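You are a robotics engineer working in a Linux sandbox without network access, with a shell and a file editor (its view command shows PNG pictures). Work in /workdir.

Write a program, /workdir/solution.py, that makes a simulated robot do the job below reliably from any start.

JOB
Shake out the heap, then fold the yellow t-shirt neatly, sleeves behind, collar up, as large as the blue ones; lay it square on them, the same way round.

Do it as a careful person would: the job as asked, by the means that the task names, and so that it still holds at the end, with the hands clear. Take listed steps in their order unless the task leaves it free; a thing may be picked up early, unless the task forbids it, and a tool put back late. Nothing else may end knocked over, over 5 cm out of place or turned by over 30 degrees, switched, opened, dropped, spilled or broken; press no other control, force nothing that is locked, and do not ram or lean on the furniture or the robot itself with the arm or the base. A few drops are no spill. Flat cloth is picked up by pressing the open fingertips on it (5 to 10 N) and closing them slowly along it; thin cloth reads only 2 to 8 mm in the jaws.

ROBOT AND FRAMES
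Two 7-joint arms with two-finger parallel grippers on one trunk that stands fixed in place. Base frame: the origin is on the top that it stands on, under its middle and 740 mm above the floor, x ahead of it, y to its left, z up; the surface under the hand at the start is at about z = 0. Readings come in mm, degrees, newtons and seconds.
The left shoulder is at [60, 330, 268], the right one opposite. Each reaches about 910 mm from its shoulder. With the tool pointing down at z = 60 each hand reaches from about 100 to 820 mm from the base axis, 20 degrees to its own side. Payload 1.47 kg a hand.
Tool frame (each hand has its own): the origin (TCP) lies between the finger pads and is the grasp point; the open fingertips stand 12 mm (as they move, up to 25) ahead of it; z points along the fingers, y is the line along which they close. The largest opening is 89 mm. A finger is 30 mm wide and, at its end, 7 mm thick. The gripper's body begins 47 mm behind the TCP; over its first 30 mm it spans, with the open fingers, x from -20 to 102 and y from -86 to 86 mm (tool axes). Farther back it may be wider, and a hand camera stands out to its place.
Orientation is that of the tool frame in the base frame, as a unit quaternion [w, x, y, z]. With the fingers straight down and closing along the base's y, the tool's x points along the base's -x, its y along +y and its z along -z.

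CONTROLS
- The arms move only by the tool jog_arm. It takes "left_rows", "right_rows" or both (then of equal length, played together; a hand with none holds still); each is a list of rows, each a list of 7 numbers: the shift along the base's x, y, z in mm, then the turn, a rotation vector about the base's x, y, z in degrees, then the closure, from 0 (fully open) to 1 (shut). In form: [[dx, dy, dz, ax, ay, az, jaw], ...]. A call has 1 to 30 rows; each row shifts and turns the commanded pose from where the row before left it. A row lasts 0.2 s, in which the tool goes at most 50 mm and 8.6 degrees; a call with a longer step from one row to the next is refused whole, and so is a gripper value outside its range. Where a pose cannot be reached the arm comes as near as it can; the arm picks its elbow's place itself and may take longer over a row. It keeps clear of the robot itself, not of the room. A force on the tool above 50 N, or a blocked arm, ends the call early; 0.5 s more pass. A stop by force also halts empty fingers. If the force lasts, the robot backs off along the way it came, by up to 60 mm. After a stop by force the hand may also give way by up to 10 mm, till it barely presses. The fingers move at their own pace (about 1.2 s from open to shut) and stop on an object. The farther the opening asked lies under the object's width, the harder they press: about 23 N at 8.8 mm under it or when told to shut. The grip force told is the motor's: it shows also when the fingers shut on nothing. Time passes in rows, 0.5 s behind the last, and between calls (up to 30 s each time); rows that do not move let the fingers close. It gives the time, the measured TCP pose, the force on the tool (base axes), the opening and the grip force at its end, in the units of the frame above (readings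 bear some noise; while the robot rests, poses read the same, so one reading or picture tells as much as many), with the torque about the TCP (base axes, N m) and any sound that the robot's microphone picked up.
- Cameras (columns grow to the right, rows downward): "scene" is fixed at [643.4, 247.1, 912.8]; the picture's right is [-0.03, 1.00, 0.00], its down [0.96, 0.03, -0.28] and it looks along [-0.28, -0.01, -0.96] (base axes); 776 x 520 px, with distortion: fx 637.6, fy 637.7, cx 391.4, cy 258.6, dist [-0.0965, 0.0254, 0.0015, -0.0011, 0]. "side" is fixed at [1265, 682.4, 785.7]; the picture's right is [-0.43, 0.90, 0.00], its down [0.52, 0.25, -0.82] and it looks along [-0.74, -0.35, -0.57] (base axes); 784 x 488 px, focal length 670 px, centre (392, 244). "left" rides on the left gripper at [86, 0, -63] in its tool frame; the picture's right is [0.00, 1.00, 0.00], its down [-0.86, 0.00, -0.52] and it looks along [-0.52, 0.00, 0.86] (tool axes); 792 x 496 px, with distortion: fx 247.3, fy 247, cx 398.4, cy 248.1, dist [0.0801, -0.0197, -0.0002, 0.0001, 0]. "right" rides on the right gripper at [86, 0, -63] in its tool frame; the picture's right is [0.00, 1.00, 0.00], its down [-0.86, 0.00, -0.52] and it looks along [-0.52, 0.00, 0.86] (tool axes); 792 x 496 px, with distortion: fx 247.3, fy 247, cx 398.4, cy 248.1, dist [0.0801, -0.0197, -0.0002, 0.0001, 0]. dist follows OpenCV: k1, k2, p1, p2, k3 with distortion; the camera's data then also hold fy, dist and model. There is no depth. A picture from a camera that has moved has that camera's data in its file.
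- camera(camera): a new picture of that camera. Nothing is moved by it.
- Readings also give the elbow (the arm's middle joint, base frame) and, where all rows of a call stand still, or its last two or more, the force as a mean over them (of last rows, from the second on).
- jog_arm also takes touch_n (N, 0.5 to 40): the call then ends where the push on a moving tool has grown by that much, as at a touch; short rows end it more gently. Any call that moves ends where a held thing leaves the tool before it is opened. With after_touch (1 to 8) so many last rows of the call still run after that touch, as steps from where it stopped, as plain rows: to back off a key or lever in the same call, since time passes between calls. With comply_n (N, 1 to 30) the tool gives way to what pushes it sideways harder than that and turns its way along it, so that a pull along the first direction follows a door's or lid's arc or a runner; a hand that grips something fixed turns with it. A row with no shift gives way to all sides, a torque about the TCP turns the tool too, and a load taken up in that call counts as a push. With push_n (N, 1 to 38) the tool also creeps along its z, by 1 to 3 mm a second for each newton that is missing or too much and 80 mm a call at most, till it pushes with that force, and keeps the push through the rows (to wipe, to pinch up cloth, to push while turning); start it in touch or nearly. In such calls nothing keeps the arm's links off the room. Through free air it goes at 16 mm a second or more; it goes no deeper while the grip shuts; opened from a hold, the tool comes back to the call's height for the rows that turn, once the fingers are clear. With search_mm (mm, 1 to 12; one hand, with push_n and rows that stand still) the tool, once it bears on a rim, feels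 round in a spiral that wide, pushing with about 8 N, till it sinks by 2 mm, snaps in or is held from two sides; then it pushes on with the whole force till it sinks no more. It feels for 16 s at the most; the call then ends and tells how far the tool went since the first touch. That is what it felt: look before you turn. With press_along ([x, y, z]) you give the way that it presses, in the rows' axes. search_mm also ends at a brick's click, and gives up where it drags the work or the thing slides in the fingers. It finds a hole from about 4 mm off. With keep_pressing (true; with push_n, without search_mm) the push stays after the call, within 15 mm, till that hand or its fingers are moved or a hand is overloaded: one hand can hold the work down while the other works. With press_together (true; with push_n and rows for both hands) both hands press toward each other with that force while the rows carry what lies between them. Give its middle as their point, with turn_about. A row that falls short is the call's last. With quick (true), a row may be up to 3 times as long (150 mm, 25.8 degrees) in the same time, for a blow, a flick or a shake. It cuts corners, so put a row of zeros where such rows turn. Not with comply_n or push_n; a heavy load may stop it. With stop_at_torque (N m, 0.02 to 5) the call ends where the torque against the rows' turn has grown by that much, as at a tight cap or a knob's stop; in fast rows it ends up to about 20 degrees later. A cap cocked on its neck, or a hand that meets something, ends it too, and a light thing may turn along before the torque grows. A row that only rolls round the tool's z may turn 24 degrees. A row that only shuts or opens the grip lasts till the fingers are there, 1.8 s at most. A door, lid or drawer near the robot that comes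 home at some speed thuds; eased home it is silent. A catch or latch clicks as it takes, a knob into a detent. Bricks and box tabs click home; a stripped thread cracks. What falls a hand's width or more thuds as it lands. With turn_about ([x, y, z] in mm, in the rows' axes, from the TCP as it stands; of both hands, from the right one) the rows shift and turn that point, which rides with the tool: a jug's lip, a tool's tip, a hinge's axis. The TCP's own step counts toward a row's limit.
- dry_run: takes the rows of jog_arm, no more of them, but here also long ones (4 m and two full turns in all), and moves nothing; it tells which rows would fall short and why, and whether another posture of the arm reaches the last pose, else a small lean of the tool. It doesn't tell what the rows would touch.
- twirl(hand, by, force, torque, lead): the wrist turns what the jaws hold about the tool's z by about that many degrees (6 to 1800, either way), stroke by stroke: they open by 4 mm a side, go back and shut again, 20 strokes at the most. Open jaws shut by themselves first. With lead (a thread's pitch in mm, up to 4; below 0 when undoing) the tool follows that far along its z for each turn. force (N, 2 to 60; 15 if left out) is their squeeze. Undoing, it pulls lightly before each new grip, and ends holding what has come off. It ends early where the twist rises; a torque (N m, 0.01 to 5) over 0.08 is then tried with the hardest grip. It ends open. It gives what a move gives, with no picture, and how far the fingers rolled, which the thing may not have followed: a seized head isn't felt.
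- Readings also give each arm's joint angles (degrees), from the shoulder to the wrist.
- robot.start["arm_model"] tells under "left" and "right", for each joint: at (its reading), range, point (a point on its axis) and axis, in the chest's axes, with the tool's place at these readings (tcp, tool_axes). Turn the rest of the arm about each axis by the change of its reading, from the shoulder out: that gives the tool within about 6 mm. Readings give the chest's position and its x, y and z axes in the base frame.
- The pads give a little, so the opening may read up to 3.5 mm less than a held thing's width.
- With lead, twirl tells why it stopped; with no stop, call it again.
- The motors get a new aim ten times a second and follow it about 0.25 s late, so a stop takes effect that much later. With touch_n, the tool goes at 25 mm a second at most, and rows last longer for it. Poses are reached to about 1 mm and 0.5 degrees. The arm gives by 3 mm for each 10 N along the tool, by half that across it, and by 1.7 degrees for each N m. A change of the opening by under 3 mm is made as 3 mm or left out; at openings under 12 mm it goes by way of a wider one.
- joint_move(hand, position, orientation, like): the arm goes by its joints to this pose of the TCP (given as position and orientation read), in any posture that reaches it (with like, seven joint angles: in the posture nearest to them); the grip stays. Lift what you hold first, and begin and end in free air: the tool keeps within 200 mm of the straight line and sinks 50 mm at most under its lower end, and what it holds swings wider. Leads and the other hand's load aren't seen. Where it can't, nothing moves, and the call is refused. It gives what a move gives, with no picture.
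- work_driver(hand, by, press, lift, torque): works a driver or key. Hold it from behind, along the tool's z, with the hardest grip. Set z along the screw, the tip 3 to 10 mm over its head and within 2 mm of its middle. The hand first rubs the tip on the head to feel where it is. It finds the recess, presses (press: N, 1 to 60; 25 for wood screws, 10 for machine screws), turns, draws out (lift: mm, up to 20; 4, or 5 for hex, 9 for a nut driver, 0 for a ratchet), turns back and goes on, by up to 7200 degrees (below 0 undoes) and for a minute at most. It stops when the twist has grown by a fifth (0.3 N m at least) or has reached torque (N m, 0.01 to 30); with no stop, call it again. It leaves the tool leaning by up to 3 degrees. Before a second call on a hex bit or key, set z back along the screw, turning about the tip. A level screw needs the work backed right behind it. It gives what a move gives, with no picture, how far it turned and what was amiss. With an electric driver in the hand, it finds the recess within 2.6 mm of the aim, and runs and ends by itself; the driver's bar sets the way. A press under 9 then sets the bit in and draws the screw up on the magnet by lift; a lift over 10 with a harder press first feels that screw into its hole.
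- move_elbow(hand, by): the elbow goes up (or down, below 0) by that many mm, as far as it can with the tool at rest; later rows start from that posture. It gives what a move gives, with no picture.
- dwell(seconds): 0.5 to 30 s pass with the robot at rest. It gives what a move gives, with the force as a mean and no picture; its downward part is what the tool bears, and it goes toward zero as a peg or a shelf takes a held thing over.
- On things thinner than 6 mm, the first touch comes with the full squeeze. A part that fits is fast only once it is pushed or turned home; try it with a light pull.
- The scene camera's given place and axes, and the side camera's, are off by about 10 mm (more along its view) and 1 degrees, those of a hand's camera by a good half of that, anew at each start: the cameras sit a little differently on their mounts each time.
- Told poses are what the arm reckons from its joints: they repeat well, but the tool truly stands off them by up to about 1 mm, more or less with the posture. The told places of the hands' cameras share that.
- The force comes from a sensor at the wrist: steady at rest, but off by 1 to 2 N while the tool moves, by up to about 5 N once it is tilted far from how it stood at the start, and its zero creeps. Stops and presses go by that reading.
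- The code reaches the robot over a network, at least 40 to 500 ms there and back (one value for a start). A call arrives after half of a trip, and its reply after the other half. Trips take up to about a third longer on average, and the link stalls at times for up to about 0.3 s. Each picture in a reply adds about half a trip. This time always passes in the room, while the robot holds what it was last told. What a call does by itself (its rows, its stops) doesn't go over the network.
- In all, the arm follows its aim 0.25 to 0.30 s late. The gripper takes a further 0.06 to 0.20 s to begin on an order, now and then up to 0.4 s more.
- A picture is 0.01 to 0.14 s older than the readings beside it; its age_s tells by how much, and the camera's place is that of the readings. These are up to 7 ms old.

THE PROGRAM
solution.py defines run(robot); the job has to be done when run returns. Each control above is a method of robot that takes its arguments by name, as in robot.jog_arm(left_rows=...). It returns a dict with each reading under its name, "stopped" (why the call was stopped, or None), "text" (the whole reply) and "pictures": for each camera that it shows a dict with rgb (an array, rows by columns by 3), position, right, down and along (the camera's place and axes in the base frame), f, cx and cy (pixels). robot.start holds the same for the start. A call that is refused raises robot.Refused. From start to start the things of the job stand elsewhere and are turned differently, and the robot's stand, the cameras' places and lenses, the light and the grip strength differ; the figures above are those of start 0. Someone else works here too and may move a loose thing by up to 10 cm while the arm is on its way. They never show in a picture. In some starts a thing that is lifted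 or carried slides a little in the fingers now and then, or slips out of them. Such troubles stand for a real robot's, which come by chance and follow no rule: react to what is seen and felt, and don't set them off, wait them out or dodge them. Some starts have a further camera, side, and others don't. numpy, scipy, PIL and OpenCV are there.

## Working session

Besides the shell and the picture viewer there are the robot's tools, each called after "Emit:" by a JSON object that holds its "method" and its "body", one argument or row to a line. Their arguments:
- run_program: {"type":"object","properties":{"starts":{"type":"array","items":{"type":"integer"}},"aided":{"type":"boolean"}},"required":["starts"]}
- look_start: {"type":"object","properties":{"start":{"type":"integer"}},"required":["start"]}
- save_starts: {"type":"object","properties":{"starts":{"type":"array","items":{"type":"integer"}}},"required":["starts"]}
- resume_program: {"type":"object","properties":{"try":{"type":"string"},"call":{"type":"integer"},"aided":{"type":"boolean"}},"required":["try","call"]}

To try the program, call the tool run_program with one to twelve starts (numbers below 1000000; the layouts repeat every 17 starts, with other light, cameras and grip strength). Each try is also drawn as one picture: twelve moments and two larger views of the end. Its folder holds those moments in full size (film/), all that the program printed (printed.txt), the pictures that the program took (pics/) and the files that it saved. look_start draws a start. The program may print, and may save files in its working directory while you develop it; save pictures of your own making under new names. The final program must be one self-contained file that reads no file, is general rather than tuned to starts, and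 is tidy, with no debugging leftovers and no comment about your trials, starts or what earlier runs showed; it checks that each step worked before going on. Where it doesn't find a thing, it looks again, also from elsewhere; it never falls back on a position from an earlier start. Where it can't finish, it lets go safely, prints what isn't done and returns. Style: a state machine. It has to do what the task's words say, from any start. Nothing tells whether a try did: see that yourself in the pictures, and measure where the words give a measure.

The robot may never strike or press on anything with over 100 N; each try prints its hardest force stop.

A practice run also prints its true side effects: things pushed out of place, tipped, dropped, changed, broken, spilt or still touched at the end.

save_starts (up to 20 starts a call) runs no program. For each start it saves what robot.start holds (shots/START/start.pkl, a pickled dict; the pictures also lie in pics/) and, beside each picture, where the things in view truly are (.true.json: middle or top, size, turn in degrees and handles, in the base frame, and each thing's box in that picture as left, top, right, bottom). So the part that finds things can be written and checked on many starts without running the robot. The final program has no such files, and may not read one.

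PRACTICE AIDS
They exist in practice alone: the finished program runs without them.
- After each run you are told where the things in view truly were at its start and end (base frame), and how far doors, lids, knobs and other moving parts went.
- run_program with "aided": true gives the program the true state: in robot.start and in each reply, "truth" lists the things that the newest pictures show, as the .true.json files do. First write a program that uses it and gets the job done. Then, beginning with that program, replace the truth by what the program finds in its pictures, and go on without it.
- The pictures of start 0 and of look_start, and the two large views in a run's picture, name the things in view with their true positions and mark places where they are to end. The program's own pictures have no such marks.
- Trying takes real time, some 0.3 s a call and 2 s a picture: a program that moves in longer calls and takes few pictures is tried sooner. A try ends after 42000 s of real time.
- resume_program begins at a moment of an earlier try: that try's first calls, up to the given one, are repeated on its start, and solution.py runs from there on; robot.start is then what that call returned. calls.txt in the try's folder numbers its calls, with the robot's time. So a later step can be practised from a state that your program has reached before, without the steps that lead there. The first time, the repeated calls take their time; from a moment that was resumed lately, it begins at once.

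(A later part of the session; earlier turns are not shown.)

```bash
cd /workdir; cat src/f_plans.py
```

```text
# ---------------------------------------------------------------- planning the folds

FOLD_OPENING, FOLD_MARGIN = 32.0, 6.0   # the jaws' opening at an edge, and how far inside it the outer finger is set
INSET = FOLD_OPENING + FOLD_MARGIN
FLAP_ROLL = 4.0       # a fold comes out this much short of the line that the cloth is mirrored about
STROKE = 24.0         # how far the fingers stroke on after letting go
HEM_GRIP, SLEEVE_GRIP = 32.0, 333.0     # how far up from the hem a side is taken
SHOULDER_GRIP = 76.0  # how far from the middle the shoulders are taken for the last fold
FOLD_LEANS = (0, 0, 6, 14, 22, 26, 26, 10)


def fold_keys(grip, target, yaw, base):
    """Pinch, carry over to the target with the fingers leaning back toward the fold, stroke on and leave.
    The arc is as low as lets the cloth peel off the table without dragging."""
    way = target - grip.held
    ahead, radius = unit(way * [1, 1, 0]), max(norm(way[:2]) / 2, 28)
    arc = [grip.held + share * way + height * radius * UP
           for share, height in ((0.12, 0.35), (0.3, 0.68), (0.5, 0.8), (0.7, 0.68), (0.88, 0.35), (1, 0))]
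    beyond = target + STROKE * ahead
    keys = grip.keys(yaw, base)
    for place, lean in zip(arc + [beyond + 3 * UP, beyond + HOVER * UP], FOLD_LEANS):
        forced = easy_lean(place - base)
        keys.append(Key(place, yaw, 6 + lean + forced + 0.15 * place[2], 28 + forced, 15, -lean * max(1 - forced / 25, 0) * ahead))
    return keys


def side_fold(frame, side, line, edges=((HEM[0], HEM_GRIP), (SLEEVE_TIP[0] - 14, SLEEVE_GRIP))):
    """Held points and targets for folding a side in along a line, taking it at these points of its edge."""
    held = np.array(edges, float)
    held[:, 0] -= np.clip(held[:, 0] - line - 2, 24, INSET)
    targets = np.c_[np.minimum(2 * (line + FLAP_ROLL) - held[:, 0], line - 22), held[:, 1]]
    return frame.at(held * [side, 1]) + 7 * UP, frame.at(targets * [side, 1]) + 17 * UP


def half_fold(frame, length, shoulders=(462, 462)):
    """Held points and targets for bringing the shoulders over onto the hem, or beyond it to get this length."""
    held = np.c_[[SHOULDER_GRIP, -SHOULDER_GRIP], np.subtract(shoulders, INSET)]
    top = np.mean(shoulders) + 11
    targets = np.c_[held[:, 0], top - held[:, 1] - max(2 * length - top, 0)]
    return frame.at(held) + 11 * UP, frame.at(targets) + 27 * UP


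def fold_cost(handler, held, targets):
    """How hard a two-handed move is: with the left hand at the first point, and with it at the second."""
    a, b = (np.stack([held[..., k, :], (held + targets)[..., k, :] / 2, targets[..., k, :]], -2) for k in (0, 1))
    return np.array([handler.pair_cost(a, b), handler.pair_cost(b, a)])


# ---------------------------------------------------------------- planning the way of the folded shirt to the pile

DRAW_OPENING = 42.0
DRAW_INSET, CORNER_INSET = DRAW_OPENING + 7, DRAW_OPENING + 25
PACKET_HEIGHT = 16.0
TRAIL = 185.0         # a folded shirt drawn by a corner follows like a trailer of this length
STAGE_COST = 8.0


def draw_keys(room, grip, track, yaw, base):
    """Pinch, draw the cloth along a track of places and headings, low but clear of the pile, and set it down."""
    places, angles = track
    turned = yaw + angles - angles[0]
    ahead = np.minimum(room.pile.outside(places), room.pile.outside(places + 50 * heading(angles)))
    heights = np.interp(ahead, [25, 110], [room.pile.height, 0]) + PACKET_HEIGHT + 14
    end = at_height(places[-1], room.ground(places[-1]) + PACKET_HEIGHT + 5)
    beyond = end + 0.6 * STROKE * heading(angles[-1])
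    path = [*np.c_[places[:, :2], heights], end, beyond + 12 * UP, beyond + HOVER * UP]
    return grip.keys(yaw, base) + [Key(place, turn, 18 + easy_lean(place - base), 30 + easy_lean(place - base), 18)
                                   for place, turn in zip(path, np.r_[turned, [turned[-1]] * 3])]


class Carrier:
    """Two hands on one edge drag the folded shirt exactly. Where they cannot, one hand tows it by a corner first."""

    def __init__(self, handler, size):
        self.handler, self.room, self.size = handler, handler.room, size
        pile = self.room.pile
        line = np.arange(-260, 261, 20.0)
        side, up, turn = (part.ravel() for part in np.meshgrid(line, line, np.arange(-56, 57, 8.0)))
        near = Box(pile.at(np.c_[side, up]), pile.angle + turn, size)
        costs = np.minimum(self.drag_costs(near, pile, 30).min(0) + self.hardship(near), 18 + (self.misfit(near) / 4) ** 2)
        self.tows = [Tow(self, hand, corner, near[costs < 25], costs[costs < 25]) for hand in HANDS for corner in CORNERS]

    def hardship(self, shirts):
        """Corners may brush the robot's feet, but the shirt must stay on the table."""
        brush = sum((np.maximum(radius + 10 - shirts.outside(post), 0) / 48) ** 4 for post, radius in self.handler.posts)
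        return brush + (np.maximum(-self.room.on_table(shirts.corners()), 0).max(-1) / 30) ** 2

    @staticmethod
    def edge_grips(size, edge):
        """The two held points on an edge, which lies so many degrees round from the collar."""
        out, along = heading(edge + 90)[:2], heading(edge)[:2]
        return out * (np.abs(out) @ size / 2 - DRAW_INSET) + np.outer([1, -1], along) * (np.abs(along) @ size / 2 - 28)

    def drag_costs(self, shirts, goals, doubt=0.0):
        """How hard it is to drag shirts to goals by each edge. Cloth can only be pulled: both hands must go ahead,
        even if the shirt lies off by the doubt."""
        turn, chord = wrap(goals.angle - shirts.angle), goals.origin - shirts.origin
        stages = [shirts.toward(goals, share) for share in (0, 0.33, 0.67, 1)]
        costs = np.full((4, len(turn)), 60.0)
        for cost, edge in zip(costs, (0, 90, 180, 270)):
            held = self.edge_grips(shirts.size, edge)
            aside, ahead = Frame(0 * UP, shirts.angle + turn / 2 + edge).local(chord).T
            pushed = (np.maximum(np.abs(aside) + 0.6 * doubt - 0.75 * ahead, 0)
                      + np.maximum(np.radians(np.abs(turn)) * norm(held[0] - held[1]) / 2 + doubt - ahead, 0))
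            rough = (pushed / 6) ** 2 + 4 * (aside / np.maximum(ahead, 30)) ** 2 + (turn / 45) ** 2 + norm(chord) / 200
            near = rough < 40
            places = np.stack([stage[near].at(held) for stage in stages], 1)
            step = self.room.pile.outside(places[:, 0] + DRAW_OPENING / 2 * heading(stages[0].angle[near] + edge)[:, None])
            uneven = (np.maximum(np.minimum(step + 24 + doubt / 3, 48 + doubt / 3 - step), 0) / 9) ** 2
            a, b = np.moveaxis(places + (self.room.ground(places)[..., None] + PACKET_HEIGHT) * UP, 2, 0)
            reach = np.minimum(self.handler.pair_cost(a, b), self.handler.pair_cost(b, a))
            cost[near] = (rough[near] + np.minimum(uneven, 14).max(1) + reach + 1.5 * (edge != 180)
                          + sum(self.hardship(stage[near]) for stage in stages[1:]))
        return costs

    def cost(self, shirts):
        """How hard it is to bring shirts that lie about so onto the pile."""
        tows = np.min([tow.cost(shirts) for tow in self.tows], 0)
        return np.minimum(self.drag_costs(shirts, self.room.pile, 20).min(0), tows + STAGE_COST)

    def misfit(self, shirts):
        """How far the worst edge of each shirt lies from the pile's."""
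        corners = self.room.pile.local(shirts.corners())
        return np.maximum(np.abs(corners.max(-2) - self.size / 2), np.abs(corners.min(-2) + self.size / 2)).max(-1)

    def moves(self, shirt):
        """Moves toward the pile, the best first: the cost of all that remains, where the shirt ends, the hands' jobs."""
        rng, pile, count = self.handler.rng, self.room.pile, 3000
        spread = rng.uniform(0, 1, (count, 1)) ** 2 * rng.normal(size=(count, 3))
        goals = Box(np.r_[pile.origin + 16 * spread, shirt.origin + rng.normal(size=(count, 3)) * 130],
                    np.r_[pile.angle + 4 * spread[:, 2], shirt.angle + rng.normal(size=count) * 35], shirt.size)
        later = np.minimum((self.misfit(goals) / 4) ** 2, STAGE_COST + self.cost(goals) + self.hardship(goals))
        moves = []
        for edge, costs in zip((0, 90, 180, 270), self.drag_costs(shirt, goals) + later):
            for index in np.argsort(costs)[[0, 6]]:
                stages = shirt.toward(goals[index], np.linspace(0, 1, 3 + int(norm(goals.origin[index] - shirt.origin) / 90)))
                tracks = np.moveaxis(stages.at(self.edge_grips(shirt.size, edge)), 1, 0)
                jobs = [self.job(places, stages.angle + edge) for places in tracks]
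                moves.append((costs[index], goals[index], [option for _, option in self.handler.hands_for(jobs)]))
        for tow in self.tows:
            cost, goal, places, angles = tow.way(shirt)
            if len(places) > 1:
                moves.append((cost + STAGE_COST, goal, [{tow.hand: self.job(places, angles)}]))
        return sorted(moves, key=lambda move: move[0])

    def job(self, places, angles):
        held = at_height(places[0], self.room.ground(places[0]) + PACKET_HEIGHT)
        return Grip(held, heading(angles[0]), DRAW_OPENING), (places, angles)


class Tow:
    """The ways in which one hand can draw the folded shirt by one corner, grown backward from where it may end."""
    STEP, CELL, SECTOR = 35.0, 28.0, 8.0
    BENDS = np.array([0, 1 / 600, -1 / 600, 1 / 300, -1 / 300, 1 / 190, -1 / 190])

    def __init__(self, carrier, hand, corner, ends, end_costs):
        self.hand, self.corner, self.size = hand, corner, carrier.size
        self.behind = TRAIL + CORNER_INSET - norm(self.size / 2)   # from the shirt's middle back to the trailer's tail
        self.skew = bearing(corner * self.size) - 90
        self.costs = np.full((80, 80, int(360 / self.SECTOR)), 50.0)
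        reach = carrier.handler.reach[hand]
        (tail, angle), cost, parent = self.tail(ends), end_costs + 3.0 * (corner[1] > 0), np.full(len(end_costs), -1)
        layers, first = [], 0
        while True:
            cost = cost + (reach.cost(tail + TRAIL * heading(angle) + 50 * UP) / 9) ** 2
            cells = np.ravel_multi_index(self.cells(tail, angle), self.costs.shape)
            order = np.argsort(cost)
            keep = order[np.unique(cells[order], return_index=True)[1]]
            keep = keep[cost[keep] < self.costs.flat[cells[keep]] - 0.3]
            self.costs.flat[cells[keep]] = cost[keep]
            layers.append((tail[keep], angle[keep], cost[keep], parent[keep]))
            if not len(keep):
                break
            bend, grown = np.tile(self.BENDS, len(keep)), np.repeat(keep, len(self.BENDS))
            turn = np.degrees(bend * self.STEP)
            tail, angle = tail[grown] - self.STEP * heading(angle[grown] - turn / 2), angle[grown] - turn
            cost = cost[grown] + 0.08 + 0.6 * (200 * bend) ** 2 + carrier.hardship(self.shirt(tail, angle))
            parent, first = first + np.repeat(np.arange(len(keep)), len(self.BENDS)), first + len(keep)
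        self.tails, self.angles, self.totals, self.parents = (np.concatenate(part) for part in zip(*layers))
        self.costs = ndi.minimum_filter(self.costs, 2, mode="wrap")

    def cells(self, tails, angles):
        x, y = np.clip(tails[:, :2] / self.CELL + 40, 0, 79).astype(int).T
        return x, y, (angles // self.SECTOR).astype(int) % self.costs.shape[2]

    def tail(self, shirts):
        angle = shirts.angle + self.skew
        return shirts.origin - self.behind * heading(angle), angle

    def shirt(self, tails, angles):
        return Box(tails + self.behind * heading(angles), angles - self.skew, self.size)

    def cost(self, shirts):
        return self.costs[self.cells(*self.tail(shirts))]

    def way(self, shirt):
        """The best way from where the shirt lies: its cost, where the shirt ends, the hand's places and headings."""
        if not len(self.totals):
            return np.inf, shirt, [], []
        tail, angle = self.tail(shirt)
        misses = norm(self.tails - tail) ** 2 + norm(self.tails - tail + TRAIL * (heading(self.angles) - heading(angle))) ** 2
        totals = self.totals + misses / 400
        chain = [totals.argmin()]
        while self.parents[chain[-1]] >= 0:
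            chain.append(self.parents[chain[-1]])
        angles = np.degrees(np.unwrap(np.radians(np.r_[angle, self.angles[chain[1:]]])))
        places = self.tails[chain] + TRAIL * heading(angles)
        places[0] = shirt.at(self.corner * shirt.size / 2) - CORNER_INSET * heading(angle)
        for _ in range(2):
            places[1:-1] = (places[:-2] + 2 * places[1:-1] + places[2:]) / 4
        chosen = np.unique(np.r_[0, np.arange(len(chain) - 1, 0, -2)])
        return totals.min(), self.shirt(self.tails[chain[-1]], angles[-1]), places[chosen], angles[chosen]


# ---------------------------------------------------------------- planning where and how the shirt is laid out

class Hold:
    """A way to hold the shirt up: how near it brings it to lying flat, how far apart the hands get at most,
    how far and how wide the cloth hangs, and where on the laid cloth it is likely to be taken next."""

    def __init__(self, worth, span, hang, width, next_grips):
        self.worth, self.span, self.hang, self.width, self.next_grips = worth, span, hang, width, next_grips


# By the parts in the hands: hem corners (H), sleeve tips (S), shoulders (A).
HOLDS = {"HH": Hold(1.0, 322, 450, 340, [(150, 40), (-150, 40)]),
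         "AA": Hold(0.62, 320, 410, 400, [(150, 400), (-150, 400)]),
         "SS": Hold(0.55, 480, 380, 400, [(120, 370), (-120, 370)]),
         "AS": Hold(0.55, 400, 400, 400, [(140, 390), (-140, 390)]),
         "HS": Hold(0.5, 480, 380, 440, [(170, 60), (100, 340)]),
         "AH": Hold(0.42, 470, 380, 440, [(170, 60), (100, 340)])}
ONE_HAND = Hold(0.25, 0, 530, 220, [(0, 40), (0, 480)])


class Spots:
    """Places all over the table for laying the shirt out. The grips end near a spot's origin, the cloth trails up."""

    def __init__(self, handler, carrier):
        self.handler, room, size = handler, handler.room, carrier.size
        u, v, angle = np.meshgrid(np.arange(room.end - TABLE_LENGTH, room.end, 30.0),
                                  np.arange(room.wall - TABLE_DEPTH, room.wall, 30.0), np.arange(0, 360, 12.0))
        frames = Frame(u.reshape(-1, 1) * room.axes[0] + v.reshape(-1, 1) * room.axes[1], angle.ravel())
        usable = handler.free(frames.at([(0, 20), (0, 150), (0, 300)])).min(1) > 30
        self.frames = frames = frames[usable]
        outline = pattern()[::3]
        gaps = handler.free(frames.at(outline), np.maximum(np.abs(outline[:, 0]) - 135, 0))
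        cramped = (np.maximum(25 - gaps, 0) / 14) ** 2 + (np.maximum(25 - handler.free(frames.at(outline)), 0) / 50) ** 2
        roomy = cramped.max(1) < 40
        frames = frames[roomy]
        folds = [side_fold(frames, side, size[0] / 2) for side in (1, -1)] + [half_fold(frames, size[1])]
        folded = Box(frames.at([0, size[1] / 2]), frames.angle + 180, size)
        costs = np.full(u.size, 80.0)
        costs[np.flatnonzero(usable)[roomy]] = np.minimum(
            cramped.max(1)[roomy] + sum(fold_cost(handler, *fold).min(0) for fold in folds) + 0.5 * carrier.cost(folded), 80)
        nearby = ndi.uniform_filter(costs.reshape(u.shape), 3, mode=["nearest", "nearest", "wrap"])
        self.folding = (0.6 * costs + 0.4 * nearby.ravel())[usable]   # how hard the rest of the job is from each spot
        self.folding -= self.folding.min()
        self.astray = norm(self.frames.at([0, 240]) - self.frames[self.folding.argmin()].at([0, 240]))
        self.last_lay = {end: self.layings(dict.fromkeys(HANDS), HOLDS["HH"], lambda side: self.folding + 100 * (side != end))[0][0]
                         for end in (1, -1)}

    def shun(self, frame, cost):
        """Count the spots round this one as harder from now on."""
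        apart = norm(self.frames.origin - frame.origin) ** 2 + (4 * wrap(self.frames.angle - frame.angle)) ** 2
        self.folding = self.folding + cost * np.exp(-apart / 60 ** 2)

    def holding(self, points):
        """How hard it is to take two points of the laid cloth: with the left hand at the first, and at the second."""
        places = self.frames.at(points) + 8 * UP
        return np.array([self.handler.pair_cost(places[:, [k]], places[:, [1 - k]]) for k in (0, 1)])

    def layings(self, grips, hold, liking):
        """Ways to lay out the hanging cloth by drawing it along, the best first: cost, spot and the hands' paths.
        Liking gives more cost for each spot, by the side (1, -1) of it at which the left hand ends."""
        handler, frames, hands = self.handler, self.frames, list(grips)
        length = hold.hang + 55
        footprint = np.stack(np.meshgrid(np.linspace(-0.5, 0.5, 4) * hold.width, np.linspace(0, length - 35, 5)), -1)
        cramped = (np.maximum(30 - handler.free(frames.at(footprint.reshape(-1, 2)), 25), 0) ** 2).mean(1) / 60
        starts = frames.at([(-hold.span / 2, length), (hold.span / 2, length)])
        cramped += (np.maximum(60 - handler.room.from_walls(starts), 0) ** 2).sum(1) / 300
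        shares, options = np.array([1, 0.7, 0.35, 0]), []
        for side in (1, -1)[:len(hands)]:
            base = cramped + liking(side)
            near = np.argsort(base)[:2500]
            spots = frames[near]
            for lift, low in ((0.92, 0), (0.8, 3.5), (0.68, 14)):
                paths, whole = {}, {}
                for hand in hands:
                    offset = side * hold.span / 2 * (1 if hand == "left" else -1)
                    places = spots.at(np.c_[offset + 0 * shares, 25 + shares * length])
                    paths[hand] = places + np.maximum(shares * lift * length, handler.room.ground(places))[..., None] * UP + 10 * UP
                    start = grips[hand].held if grips[hand] else paths[hand][:, -1:]
                    rise = start + np.array([[0.1, 0.1, 0.3], [0.55, 0.55, 0.8]]) * (paths[hand][:, :1] - start)
                    whole[hand] = np.concatenate([rise, paths[hand]], 1)
                if len(hands) == 2:
                    cost = handler.pair_cost(whole["left"], whole["right"])
                else:
                    cost = handler.reach[hands[0]].path_cost(whole[hands[0]])
                cost = cost + base[near] + low
                options += [(cost[i], spots[i], {hand: path[i] for hand, path in paths.items()}) for i in np.argsort(cost)[:80]]
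        chosen, tried = [], []
        for option in sorted(options, key=lambda option: option[0]):
            path = np.concatenate(list(option[2].values()))
            if len(chosen) < 5 and all(norm(path - earlier).max() > 70 for earlier in tried):
                tried.append(path)
                chosen.append(option)
        return chosen

    def lay_keys(self, grips, spot, paths):
        """Pinch, rise in three keys, move apart to the top of the path, come down it, stroke on and leave."""
        middle = np.mean([grip.held for grip in grips.values()], 0)
        top = np.mean([path[0] for path in paths.values()], 0)
        pair, ahead = len(grips) == 2, -spot.up
        turn = 0.0
        if pair:
            turn = (wrap(bearing(paths["left"][0] - paths["right"][0]) - 90)
                    - wrap(bearing(grips["left"].held - grips["right"].held) - 90))
        keys = {}
        for hand, grip in grips.items():
            base, path = self.handler.bases[hand], paths[hand]
            radial = bearing(grip.held - base)
            last_radial = radial + wrap(bearing(path[-1] - base) - radial)
            yaw = grip.yaws(base)[0]
            if pair:
                # The pinched edge, which lies across the jaws, is to end pointing ahead.
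                last_yaw = yaw + turn + wrap(bearing(ahead) - bearing(grip.outward) - turn).clip(-70, 70)
            else:
                last_yaw = last_radial + wrap(2 * (bearing(ahead) + 90 - last_radial)) / 2
            twist = (yaw - radial + last_yaw - last_radial) / 2
            if abs(twist) > 95:
                yaw, last_yaw = yaw - np.copysign(180, twist), last_yaw - np.copysign(180, twist)
            swing = 35 if pair else 70
            rise = []
            for share, height in ((0.1, 0.3), (0.55, 0.8), (1, 1)):
                out = spin(np.radians(share * turn) * UP) @ (grip.held - middle)
                out = unit(out) * max(min(0.94 * norm(out), norm(path[0] - top) - 8), 0)
                rise.append(Key(at_height(middle + share * (top - middle) + out, height * top[2]),
                                yaw + share * (last_yaw - yaw), 85 * height, 40 * height + 35, swing + 15 * (share < 1)))
            forced = easy_lean(path[-1] - base)
            down = [Key(place, last_yaw, roll, pitch, swing)
                    for place, roll, pitch in zip(path, (85, 75, 55, 28), (65, 60, 55, 30 + forced))]
            beyond = path[-1] + STROKE * ahead
            keys[hand] = grip.keys(yaw, base) + rise + down + [Key(beyond + 3 * UP, last_yaw, 28, 30 + forced, swing),
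                                                               Key(beyond + HOVER * UP, last_yaw, 40, 40 + forced, swing)]
        return keys
```

```bash
cd /workdir; cat src/g_eyes.py src/h_holds.py
```

```text
# ---------------------------------------------------------------- finding the things

PILE_HEIGHT = 41.0
ROUNDING = np.array([5.0, 11.0])    # its rounded edges make the pile look so much smaller than it is
COLLAR_CONTRAST = 0.06


def ring(centre, radius):
    """Points on a disc."""
    return at_height(centre, 0) + heading(137.5 * np.arange(60)) * radius * np.sqrt(np.linspace(0, 1, 60))[:, None]


class Eyes:
    """Finds the shirt and the pile, and looks again from elsewhere where they do not show in full."""

    def __init__(self, handler):
        self.handler, self.room = handler, handler.room
        self.first_sight = None     # the pile and its outline as they were found, and the postures that they were seen from

    def search(self, colour, least, name):
        """Look over the table, part by part, till a patch of this colour shows. Gives points on it."""
        room = self.room
        middle = (room.end - TABLE_LENGTH / 2) * room.axes[0] + (room.wall - TABLE_DEPTH / 2) * room.axes[1]
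        views, looks = [self.handler.view(camera) for camera in ("scene", *HANDS)], 0
        for _ in range(10):
            chart = Chart(middle, 840, views, room, 20, step=4)
            outline = chart.outline(colour, least)
            if outline:
                return outline.points
            cells, unseen = chart.cells[::12, ::12], chart.source[::12, ::12] < 0
            on_table = room.on_table(cells) > 20
            near = norm(cells[on_table][:, None] - cells[on_table]) < 280
            part = near[(near @ ((unseen[on_table] + 0.1) * 0.1 ** looks)).argmax()]
            looks = looks + part
            views = self.handler.survey(cells[on_table][part])[:2] + views[:7]
        raise Unfinished(f"{name} cannot be found")

    def hidden_rim(self, chart, outline):
        beyond = outline.rim - 12 * outline.inward
        return beyond[chart.hidden(beyond) & (self.handler.free(beyond, 500) > 0)]

    def shirt(self, points, height, views=None):
        """The shirt's outline and the views that show it. It is looked for at the points first, or in these views."""
        earlier = []
        for attempt in range(5):
            views = views or self.handler.survey(points)
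            chart = Chart(points.mean(0), 540, views[:2] + earlier + views[2:], self.room, height)
            outline = chart.outline(yellowness, 6000)
            if outline is None:
                points, views = self.search(yellowness, 5000, "the yellow shirt"), None
                continue
            hidden, astray = self.hidden_rim(chart, outline), norm(outline.centre - at_height(points.mean(0), 0)) > 140
            if attempt >= 2 or not (astray or len(hidden) > 4):
                return outline, views[:2] + earlier
            points = np.r_[outline.points[::len(outline.points) // 60], hidden[::len(hidden) // 25 + 1]]
            earlier, views = views[:2] + earlier, None
        raise Trouble("the yellow shirt does not show from near")

    def pile_chart(self, views, centre):
        return Chart(centre, 330, views, self.room, PILE_HEIGHT - 4, draped=False)

    def find_pile(self):
        """Measure the pile. The dark band of its neckline tells which way round it lies."""
        centre, sights = self.search(blueness, 12000, "the pile of blue shirts").mean(0), []
        for _ in range(6):
            views = self.handler.survey(ring(centre, 190))
            chart = self.pile_chart(views, centre)
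            outline = chart.outline(blueness, 12000)
            if outline is None:
                centre = self.search(blueness, 12000, "the pile of blue shirts").mean(0)
                continue
            box = outline.box(views[0].position, PILE_HEIGHT)
            facings = [box.facing(box.angle + turn) for turn in (0, 90, 180, 270)]
            contrasts = np.array([find_collar(views, pile, (0, pile.size[1] / 2), PILE_HEIGHT)[0] for pile in facings])
            doubt = (max(0.04 - np.diff(np.sort(contrasts))[-1], 0) * 100
                     + (chart.at(chart.source, outline.rim - 12 * outline.inward) != 0).mean() * 10
                     + max(0.92 - outline.area / box.size.prod(), 0) * 20 + norm(outline.centre - centre) / 150)
            sights.append((doubt, facings[contrasts.argmax()], outline, self.handler.stance))
            centre = outline.centre
            if doubt < 0.2 + 0.3 * len(sights):
                break
        if not sights:
            raise Trouble("the pile does not show from near")
        self.first_sight = min(sights, key=lambda sight: sight[0])[1:]
        self.room.pile = self.first_sight[0]

    def follow_pile(self):
        """Look at the pile again from where it was first seen; it has moved as its bare edges have. Gives the views."""
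        (first, outline, stance), pile = self.first_sight, self.room.pile
        views = self.handler.views_from(stance)
        chart = self.pile_chart(views[:1], pile.origin)
        blue = ndi.binary_opening(chart.merged(blueness) > 0) & chart.near_table
        covered = (chart.merged(yellowness) > 0) | (chart.source < 0)
        both = ndi.binary_fill_holes(ndi.binary_closing(blue | covered, iterations=3))
        bare = chart.cells[blue & ~ndi.binary_erosion(both) & ~ndi.binary_dilation(covered, iterations=3)][::4]
        if len(bare) > 10:
            fit = fit_pattern(outline, pile.local(bare), [first])
            self.room.pile = Box(pile.at(fit.local(first.origin)), pile.angle + first.angle - fit.angle, pile.size, pile.height)
        return views

    def aim(self, hand, point, outline, height):
        """How far the cloth lies off its outline round a point, as the hand sees it from just above."""
        chart = Chart(point, 85, [self.handler.view(hand)], self.room, height, step=1.5)
        near = (chart.source >= 0) & (np.abs(outline.inside(chart.cells)) < 32)
        cells, signs = chart.cells[near][::2], np.sign(chart.merged(yellowness)[near][::2])
        weights = np.exp(-(norm((cells - point)[:, :2]) / 60) ** 2)
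        line = np.arange(-18, 19, 1.5)
        shifts = np.stack(np.meshgrid(line, line, [0.0]), -1).reshape(-1, 3)
        wrong = np.clip(0.5 - signs * outline.inside(cells - shifts[:, None]) / 4, 0, 1) @ weights / (weights.sum() + 1)
        best = (wrong + norm(shifts) / 1500).argmin()
        if wrong[best] > 0.16:
            raise Trouble("the shirt has been moved")
        return shifts[best]


# ---------------------------------------------------------------- judging how the shirt lies

class Spread:
    """How well the shirt is spread out, by its outline. Its face is 1 with the back up, -1 with the front up
    and 0 where that cannot be told."""

    def __init__(self, outline, views, slack):
        self.frame, self.open, self.flat, self.face = None, False, False, 0
        if outline.area < 120000:
            return
        points = pattern()
        guesses = [Frame(outline.centre - 0.52 * LENGTH * heading(angle), angle) for angle in range(0, 360, 30)]
        self.frame = frame = fit_pattern(outline, points, guesses)
        depths, (out, up) = outline.inside(frame.at(points)), np.abs(points).T
        trunk = (out < 120) | ((up > 55) & (up < 245))
        self.open = np.percentile(np.abs(depths[trunk]), 85) < 25
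        seen = frame.local(outline.rim)
        self.flaws = [np.abs(depths[trunk]).max() / 20,
                      max(-seen[:, 1].min(), seen[:, 1].max() - LENGTH) / 18,
                      (SLEEVE_TIP[0] - min(seen[:, 0].max(), -seen[:, 0].min())) / 55,
                      -depths[up < 60].min() / 45,
                      (170000 - outline.area) / 18000]
        self.flat = max(self.flaws) < slack
        if self.open:
            self.contrast = find_collar(views, frame, (0, LENGTH), 5)[0]
            self.face = -1 if self.contrast > COLLAR_CONTRAST else 1


def side_profile(outline, frame, side):
    """Places up the shirt, and how far out its edge lies at each."""
    ups = np.arange(14, 432, 8.0)
    return ups, np.array([outline.extent(frame.at((0, up)), side * frame.side) for up in ups])


def packet_flaws(outline, views, packet, size, height):
    """What keeps the folded shirt from being neat; each is over 1 where it will not do."""
    contrast, shift = find_collar(views, packet, (0, packet.size[1] / 2), height, 30)
    return {"size": np.abs(packet.size - size).max() / 19,
            "sticking out": packet.outside(outline.rim).max() / 14,
            "corners": -outline.inside(packet.corners()).min() / 40,
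            "collar": max(COLLAR_CONTRAST / 2 / max(contrast, 1e-3), abs(shift[0]) / 27)}


# ---------------------------------------------------------------- choosing where to take up the crumpled shirt

PICK_OPENING, PICK_INSET = 42.0, 24.0
ANOTHER_PICK = 12.0     # the cost of having to take the shirt up once more

ANYWHERE = 0.1          # the worth of a hold at any part that is no corner


def landmarks(outline):
    """For each point of the rim, how likely a hem corner, a sleeve tip and a shoulder lies just inside it.
    A small network that was taught on simulated crumpled shirts passes what each point sees along the rim."""
    weights = iter(np.sinh(np.frombuffer(base64.b85decode("".join(WEIGHTS.split())), np.int8) / 24) / 20)

    def take(rows, columns=40):
        return np.fromiter(weights, float, rows * columns).reshape(rows, columns)

    def layer(values, columns=40):
        return values @ take(values.shape[1], columns) + take(1, columns)

    state = np.maximum(layer(outline.features()), 0)
    for stride in (1, 3, 9, 20, 2, 6):
        taps = [np.roll(state, -stride * step, 0) for step in range(-2, 3)] + [state.mean(0)]
        state = state + np.maximum(layer(sum(tap * gain for tap, gain in zip(taps, take(6)))), 0)
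    return dict(zip("HSA", 1 / (1 + np.exp(-layer(state, 3).T))))


def choices(handler, outline, spread):
    """Holds that are worth trying, the most promising first: worth, hold and grips."""
    room, middles = handler.room, outline.rim + PICK_INSET * outline.inward
    step = room.pile.outside(middles)
    usable = (handler.free(middles, 500) > 25) & ((step > 30) | (step < -25)) & (outline.inside(middles) > 8)
    usable &= np.minimum(*(handler.reach[hand].cost(middles) for hand in HANDS)) < 25

    def grip(held, outward):
        return Grip(at_height(held, room.ground(held) + 8), outward, PICK_OPENING, 30)

    peaks = []
    for part, chances in landmarks(outline).items():
        chances = (chances + norm(outline.rim - outline.centre) / 1e4) * usable * handler.rng.uniform(0.9, 1, len(chances))
        for _ in range(3):
            best = chances.argmax()
            if chances[best]:
                held = middles[best] + PICK_OPENING / 2 * outline.inward[best]
                peaks.append((part, min(chances[best], 1), grip(held, -outline.inward[best])))
            chances = chances * (norm(middles - middles[best]) > 70)
    found = [(ANYWHERE + (ONE_HAND.worth - ANYWHERE) * chance, ONE_HAND, [taken]) for _, chance, taken in peaks]
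    for (part, a, first), (partner, b, second) in itertools.combinations(peaks, 2):
        hold = HOLDS["".join(sorted(part + partner))]
        if 170 < norm(first.middle - second.middle) < hold.span + 40:
            found.append((hold.worth * a * b + 1.8 * ANYWHERE * (a + b - 2 * a * b), hold, [first, second]))
    if spread.open:
        corners = np.array([(HEM[0] - 20, PICK_OPENING + 4), (20 - HEM[0], PICK_OPENING + 4)])
        grips = [grip(held, -spread.frame.up) for held in spread.frame.at(corners)]
        if all(outline.inside(taken.middle) > 10 and handler.free(taken.middle) > 20 for taken in grips):
            found.append((1.05, HOLDS["HH"], grips))
    return sorted(found, key=lambda choice: -choice[0])


def liking(spots, spread, worth, hold, grips):
    """How good each spot is for laying the shirt out from this hold, by the side at which the left hand ends."""
    holding = np.minimum(spots.holding(hold.next_grips), 40)
    if hold is not HOLDS["HH"]:
        return lambda side: 0.7 * holding.min(0) + 0.1 * holding.max(0) + spots.astray / 50
    if not spread.face:
        sure = min(worth, 1)
        return lambda side: sure * spots.folding + (1 - sure) * holding.min(0)
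    # The same face comes up again if the left hand ends on the side that it took.
    needed = spread.face * np.sign(spread.frame.local(grips["left"].held)[0] - spread.frame.local(grips["right"].held)[0])
    # Where that side is hard, the shirt is first laid where the hands can swap corners.
    later = ANOTHER_PICK + spots.last_lay[-needed]
    return lambda side: np.minimum(spots.folding + 100 * (side != needed), later + holding[int(side > 0)])
```

```bash
cd /workdir; cat src/i_job.py; head -c 600 src/z_weights.py
```

```text
# ---------------------------------------------------------------- the job

MOST_HANDLINGS, MOST_STEPS = 36, 130
ON_PILE = 14.0          # how far an edge of the folded shirt may end from the pile's


class State(Enum):
    FIND_PILE = "finding the pile of blue shirts"
    INSPECT = "seeing how the yellow shirt lies"
    SHAKE_OUT = "shaking the shirt out"
    FOLD_SIDE = "folding a side in"
    CHECK_SIDES = "checking the folded sides"
    FOLD_HALF = "folding the shirt in half"
    CHECK_PACKET = "checking the folded shirt"
    CARRY = "bringing the folded shirt onto the pile"
    DONE = "done"


# Where the job goes on after a trouble; a state that is not named here is tried again.
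AFTER_TROUBLE = {State.SHAKE_OUT: State.INSPECT, State.FOLD_SIDE: State.CHECK_SIDES,
                 State.FOLD_HALF: State.CHECK_SIDES, State.CARRY: State.CHECK_PACKET}


class Job:
    """The state machine. Each state's method gives the next state; each handling is followed by a look."""

    def __init__(self, robot):
        self.body = Body(robot)
        views = [View(picture) for camera, picture in robot.start["pictures"].items() if camera != "side"]
        self.room = find_room(views, [arm.base for arm in self.body.arms.values()])
        self.handler = Handler(self.body, self.room)
        self.eyes = Eyes(self.handler)
        self.handlings = 0
        self.size = self.planned_for = self.carrier = self.spots = None
        self.expected = self.outline = self.views = self.spread = None      # where the shirt should be; what was seen
        self.holds = []                                                     # the holds that it was shaken out by
        self.frame = self.folds = self.side = self.edges = self.refolds = None
        self.packet, self.drags = None, 0

    def run(self):
        state = State.FIND_PILE
        try:
            for _ in range(MOST_STEPS):
                print(state.value)
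                if state is State.DONE:
                    return
                try:
                    state = getattr(self, state.name.lower())()
                except NoWay as trouble:
                    print(f"  {trouble}")
                    state = State.INSPECT if state is State.SHAKE_OUT else self.start_over()
                except (Trouble, self.body.robot.Refused) as trouble:
                    print(f"  {trouble}")
                    self.handler.let_go_anywhere()
                    state = AFTER_TROUBLE.get(state, state)
            raise Unfinished("too many steps have failed")
        except Unfinished as reason:
            self.handler.let_go_anywhere()
            print(f"Not done: the yellow shirt does not lie folded on the pile. Stopped while {state.value}: {reason}.")

    # ---- what the states share

    def plan_ahead(self):
        """Work out the ways to the pile and the spots for folding, anew if the pile has moved."""
        if self.planned_for is None or norm(self.planned_for.corners() - self.room.pile.corners()).max() > 20:
            self.planned_for = self.room.pile
            self.carrier = Carrier(self.handler, self.size)
            self.spots = Spots(self.handler, self.carrier)

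    def see(self, height, views=None):
        self.outline, self.views = self.eyes.shirt(self.expected, height, views)
        self.expected = self.outline.points

    def take(self, grips, courses, height=None):
        """Go to the grips and pinch them. With the height of the shirt, make sure first that it has not moved."""
        if self.handlings >= MOST_HANDLINGS:
            raise Unfinished(f"the shirt has been handled {MOST_HANDLINGS} times")
        self.handler.approach(courses)
        if height:
            self.eyes.check_unmoved(courses, self.outline, height)
        self.handlings += 1
        self.handler.pinch(grips, courses)

    def move_cloth(self, grips, courses, height, speed):
        """Pinch, carry the cloth along the courses and let it go."""
        self.take(grips, courses, height)
        count = len(next(iter(courses.values())).positions)
        Rows(self.body, courses).along(courses, range(2, count - 2), speed).play()
        self.handler.check_hold(courses)
        self.handler.let_go(courses)

    def plan_fold(self, held, targets, outward, openings=FOLD_OPENING):
        lifts = [self.room.ground(points)[:, None] * UP for points in (held, targets)]
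        jobs = [(Grip(point, outward, opening), target)
                for point, target, opening in zip(held + lifts[0], targets + lifts[1], np.broadcast_to(openings, len(held)))]
        plan = self.handler.plan_any([option for _, option in self.handler.hands_for(jobs)], fold_keys)
        if plan is None:
            raise NoWay("the arms cannot make the fold where the shirt lies")
        return plan

    def plan_carry(self, packet):
        for cost, goal, options in self.carrier.moves(packet)[:6]:
            plan = cost < 55 and self.handler.plan_any(options, lambda *job: draw_keys(self.room, *job))
            if plan:
                return goal, plan
        raise NoWay("the arms cannot bring the folded shirt to the pile from there")

    def start_over(self):
        self.spread = Spread(self.outline, self.views, 0)
        return State.SHAKE_OUT

    # ---- the states

    def find_pile(self):
        self.expected = self.eyes.search(yellowness, 5000, "the yellow shirt")
        self.eyes.find_pile()
        self.size = self.room.pile.size + ROUNDING
        return State.INSPECT

    def inspect(self):
        self.see(4)
        if self.room.pile.outside(self.outline.rim).min() < 110 and self.holds:
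            self.eyes.follow_pile()
        self.plan_ahead()
        self.spread = Spread(self.outline, self.views, 1 + 0.04 * len(self.holds))
        if not (self.holds and self.spread.flat and self.spread.face > 0):
            return State.SHAKE_OUT
        self.frame, self.folds, self.refolds, self.drags = self.spread.frame, {}, 0, 0
        self.eyes.follow_pile()
        self.plan_ahead()
        try:
            self.rehearse()
        except NoWay:
            self.spots.shun(self.frame, 6)
            raise
        return self.next_fold()

    def rehearse(self):
        """Make sure that the rest of the job can be done where the flat shirt lies."""
        frame = self.frame
        if self.handler.free(frame.at(pattern({1: 125, -1: 125}))).min() < -5:
            raise NoWay("the shirt does not lie on the bare table")
        for side in (1, -1):
            self.plan_fold(*side_fold(frame, side, self.size[0] / 2), side * frame.side)
        self.plan_fold(*half_fold(frame, self.size[1]), frame.up)
        self.plan_carry(Box(frame.at([0, self.size[1] / 2]), frame.angle + 180, self.size))

    def shake_out(self):
        grips, hold, spot, courses = self.plan_shake()
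        self.take(grips, courses)
        self.holds.append(hold)
        self.expected = spot.at(ring(0 * UP, 0.6)[:, :2] * (max(hold.width, 480 * (hold.span > 0)), hold.hang) + (0, hold.hang / 2))
        Rows(self.body, courses).by(25 * UP, 130).along(courses, [2], 300).along(courses, [3, 4], 420).play()
        self.handler.check_hold(courses)
        if len(courses) == 2:
            self.handler.stretch(courses, 5)
        (Rows(self.body, courses).along(courses, [5], 240).along(courses, [5.45, 5, 5.45, 5], 600).rest(2)
         .along(courses, [6, 7], 350).along(courses, [8], 300).play())
        self.handler.let_go(courses)
        return State.INSPECT

    def plan_shake(self):
        """The grips, hold, spot and courses that promise to get the shirt flat soonest."""
        plans, found = [], []
        for worth, hold, grips in choices(self.handler, self.outline, self.spread):
            stale = 0 if self.spread.flat else sum(1 for _ in itertools.takewhile(lambda last: last is hold, self.holds[::-1]))
            for cost, jobs in self.handler.hands_for([(grip, None) for grip in grips]):
                found.append((0.4 * cost - 3 * ANOTHER_PICK * worth * 0.8 ** stale, worth, hold, jobs))
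        found.sort(key=lambda way: way[0])
        for first in range(0, min(len(found), 24), 6):
            for cost, worth, hold, jobs in found[first:first + 6]:
                grips = {hand: grip for hand, (grip, _) in jobs.items()}
                layings = self.spots.layings(grips, hold, liking(self.spots, self.spread, worth, hold, grips))
                least = min(self.spots.last_lay.values()) * (hold is HOLDS["HH"])
                plans += [(cost + 0.4 * (lay - least) + rank, grips, hold, spot, paths)
                          for rank, (lay, spot, paths) in enumerate(layings)]
            plans.sort(key=lambda plan: plan[0])
            for _, grips, hold, spot, paths in plans[:14]:
                courses = self.handler.plan(self.spots.lay_keys(grips, spot, paths))
                if courses:
                    return grips, hold, spot, courses
            del plans[:14]
        raise NoWay("the arms cannot take the shirt up")

    def next_fold(self):
        """Choose the next fold from the outline: a side that sticks out, else the one in half."""
        for side in [*self.folds, *(side for side in (1, -1) if side not in self.folds)]:
            ups, outs = side_profile(self.outline, self.frame, side)
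            line = self.folds.get(side, self.size[0] - self.folds.get(-side, self.size[0] / 2))
            edge = np.minimum(np.percentile(outs, 45), line + 20)
            if side in self.folds and np.sort(outs[3:-3])[2] < line - 32:
                return self.start_over()
            if (outs < edge + 16).all():
                self.folds[side] = edge
                continue
            self.refolds += side in self.folds
            if self.refolds > 3:
                return self.start_over()
            solid = ndi.minimum_filter1d(outs, 3)
            spots = [(solid - 0.5 * np.abs(ups - up) - 500 * (np.abs(ups - up) > 105)).argmax() for up in (HEM_GRIP, SLEEVE_GRIP)]
            spots = [spot for spot in spots if solid[spot] > edge + 14] or [outs.argmax()]
            self.side, self.edges, self.folds[side] = side, np.c_[solid[spots], ups[spots]], line
            return State.FOLD_SIDE
        right, left = self.folds[1], self.folds[-1]
        if abs(right + left - self.size[0]) > 21 or abs(right - left) > 46:
            return self.start_over()
        return State.FOLD_HALF

    def fold_side(self):
        held, targets = side_fold(self.frame, self.side, self.folds[self.side], self.edges)
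        openings = self.edges[:, 0] - np.abs(self.frame.local(held)[:, 0]) - FOLD_MARGIN
        self.move_cloth(*self.plan_fold(held, targets, self.side * self.frame.side, openings), 5, 170)
        self.expected = self.frame.at(pattern(self.folds))
        return State.CHECK_SIDES

    def check_sides(self):
        self.see(6)
        moved = Frame(self.outline.centre - 0.52 * LENGTH * self.frame.up, self.frame.angle)
        points = pattern(self.folds)
        self.frame = frame = fit_pattern(self.outline, points[points[:, 0] * self.side < 70], [self.frame, moved])
        ends = frame.at([(out, up) for out in (-54, 0, 54) for up in (0, NAPE[1] + abs(out) / 5)])
        if np.abs(self.outline.inside(ends)).max() > 30:
            return State.INSPECT
        return self.next_fold()

    def fold_half(self):
        frame = Frame(self.frame.at([(self.folds[1] - self.folds[-1]) / 2, 0]), self.frame.angle)
        hem = 200 - np.median([self.outline.extent(frame.at((out, 200)), -frame.up) for out in np.arange(-80, 81, 20)])
        frame = Frame(frame.at([0, hem]), frame.angle)
        shoulders = [200 + self.outline.extent(frame.at((out, 200)), frame.up) for out in (SHOULDER_GRIP, -SHOULDER_GRIP)]
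        self.packet = Box(frame.at([0, self.size[1] / 2]), frame.angle + 180, self.size)
        self.move_cloth(*self.plan_fold(*half_fold(frame, self.size[1], shoulders), frame.up), 8, 200)
        self.expected = ring(self.packet.origin, 190)
        return State.CHECK_PACKET

    def check_packet(self):
        views = self.eyes.follow_pile()
        self.plan_ahead()
        self.see(10, views if norm(self.packet.origin - self.room.pile.origin) < 90 else None)
        if self.outline.area > 1.45 * self.size.prod() and not self.drags:
            return State.CHECK_SIDES
        self.packet = self.outline.box().facing(self.packet.angle)
        height = self.room.ground(self.packet.origin) + PACKET_HEIGHT
        flaws = packet_flaws(self.outline, self.views, self.packet, self.size, height)
        if max(flaws.values()) > 1 + 0.01 * self.handlings or self.drags > 6:
            print(f"  the folded shirt is not neat: {max(flaws, key=flaws.get)}")
            return self.start_over()
        return State.DONE if self.carrier.misfit(self.packet) < ON_PILE + 1.5 * max(self.drags - 1, 0) else State.CARRY

    def carry(self):
        goal, plan = self.plan_carry(self.packet)
        self.drags += 1
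        self.move_cloth(*plan, 10, 130)
        self.packet, self.expected = goal, ring(goal.origin, 190)
        return State.CHECK_PACKET


def run(robot):
    Job(robot).run()


# The weights of the network in landmarks(), a byte each.
WEIGHTS = """
+Vea>wI<{&-vSo(>(BA+5!#;BSwHD5Gt2fy=@19*CI8tVP_a5p0t@Z$+w&A49vaj9*Yf1v<`~-H$o3NJ;SBHr_R8+)3*qhE)&S-49KF)c)*Q>;!Zb-h9?1v`
&c?*aMLH`((;PAM?d{;)BPrb3_ud6DAnfne)&c+<;}h2s;REmJ2ouc-*BAi?_Y&&j%KGEr^YGr}*W2UH$JxiY<jFA280s=T=fNA#(nSi#&nq-8x;Nv}2?5px
_{rAr!8*&%;N<TD?GN<y(;)En?&RG20ru)93*YD<87eN^tnlO59}Lyr*2d!r#WWZEA=V@^AK~*W!O{KQ(n0$Yz6jyi+%?+D)A0Tl)5+*E(Hzy?))(g#z7Wdj
(;X+t5ZloD?inNG7T^ypBpn~wtM2FoHQDdm0M!lz%QOHWEI8*G7!nfUD=RnC&de*+>kTLM6bTuy{59GC><u9<%it{578K3ozc%Lh)h6fS*Wt<X<u4!(@8Ia{
5aQL?uFmH8BHrxe57flR3+d}7=f}`B2-O?ZK@=_E1p
```

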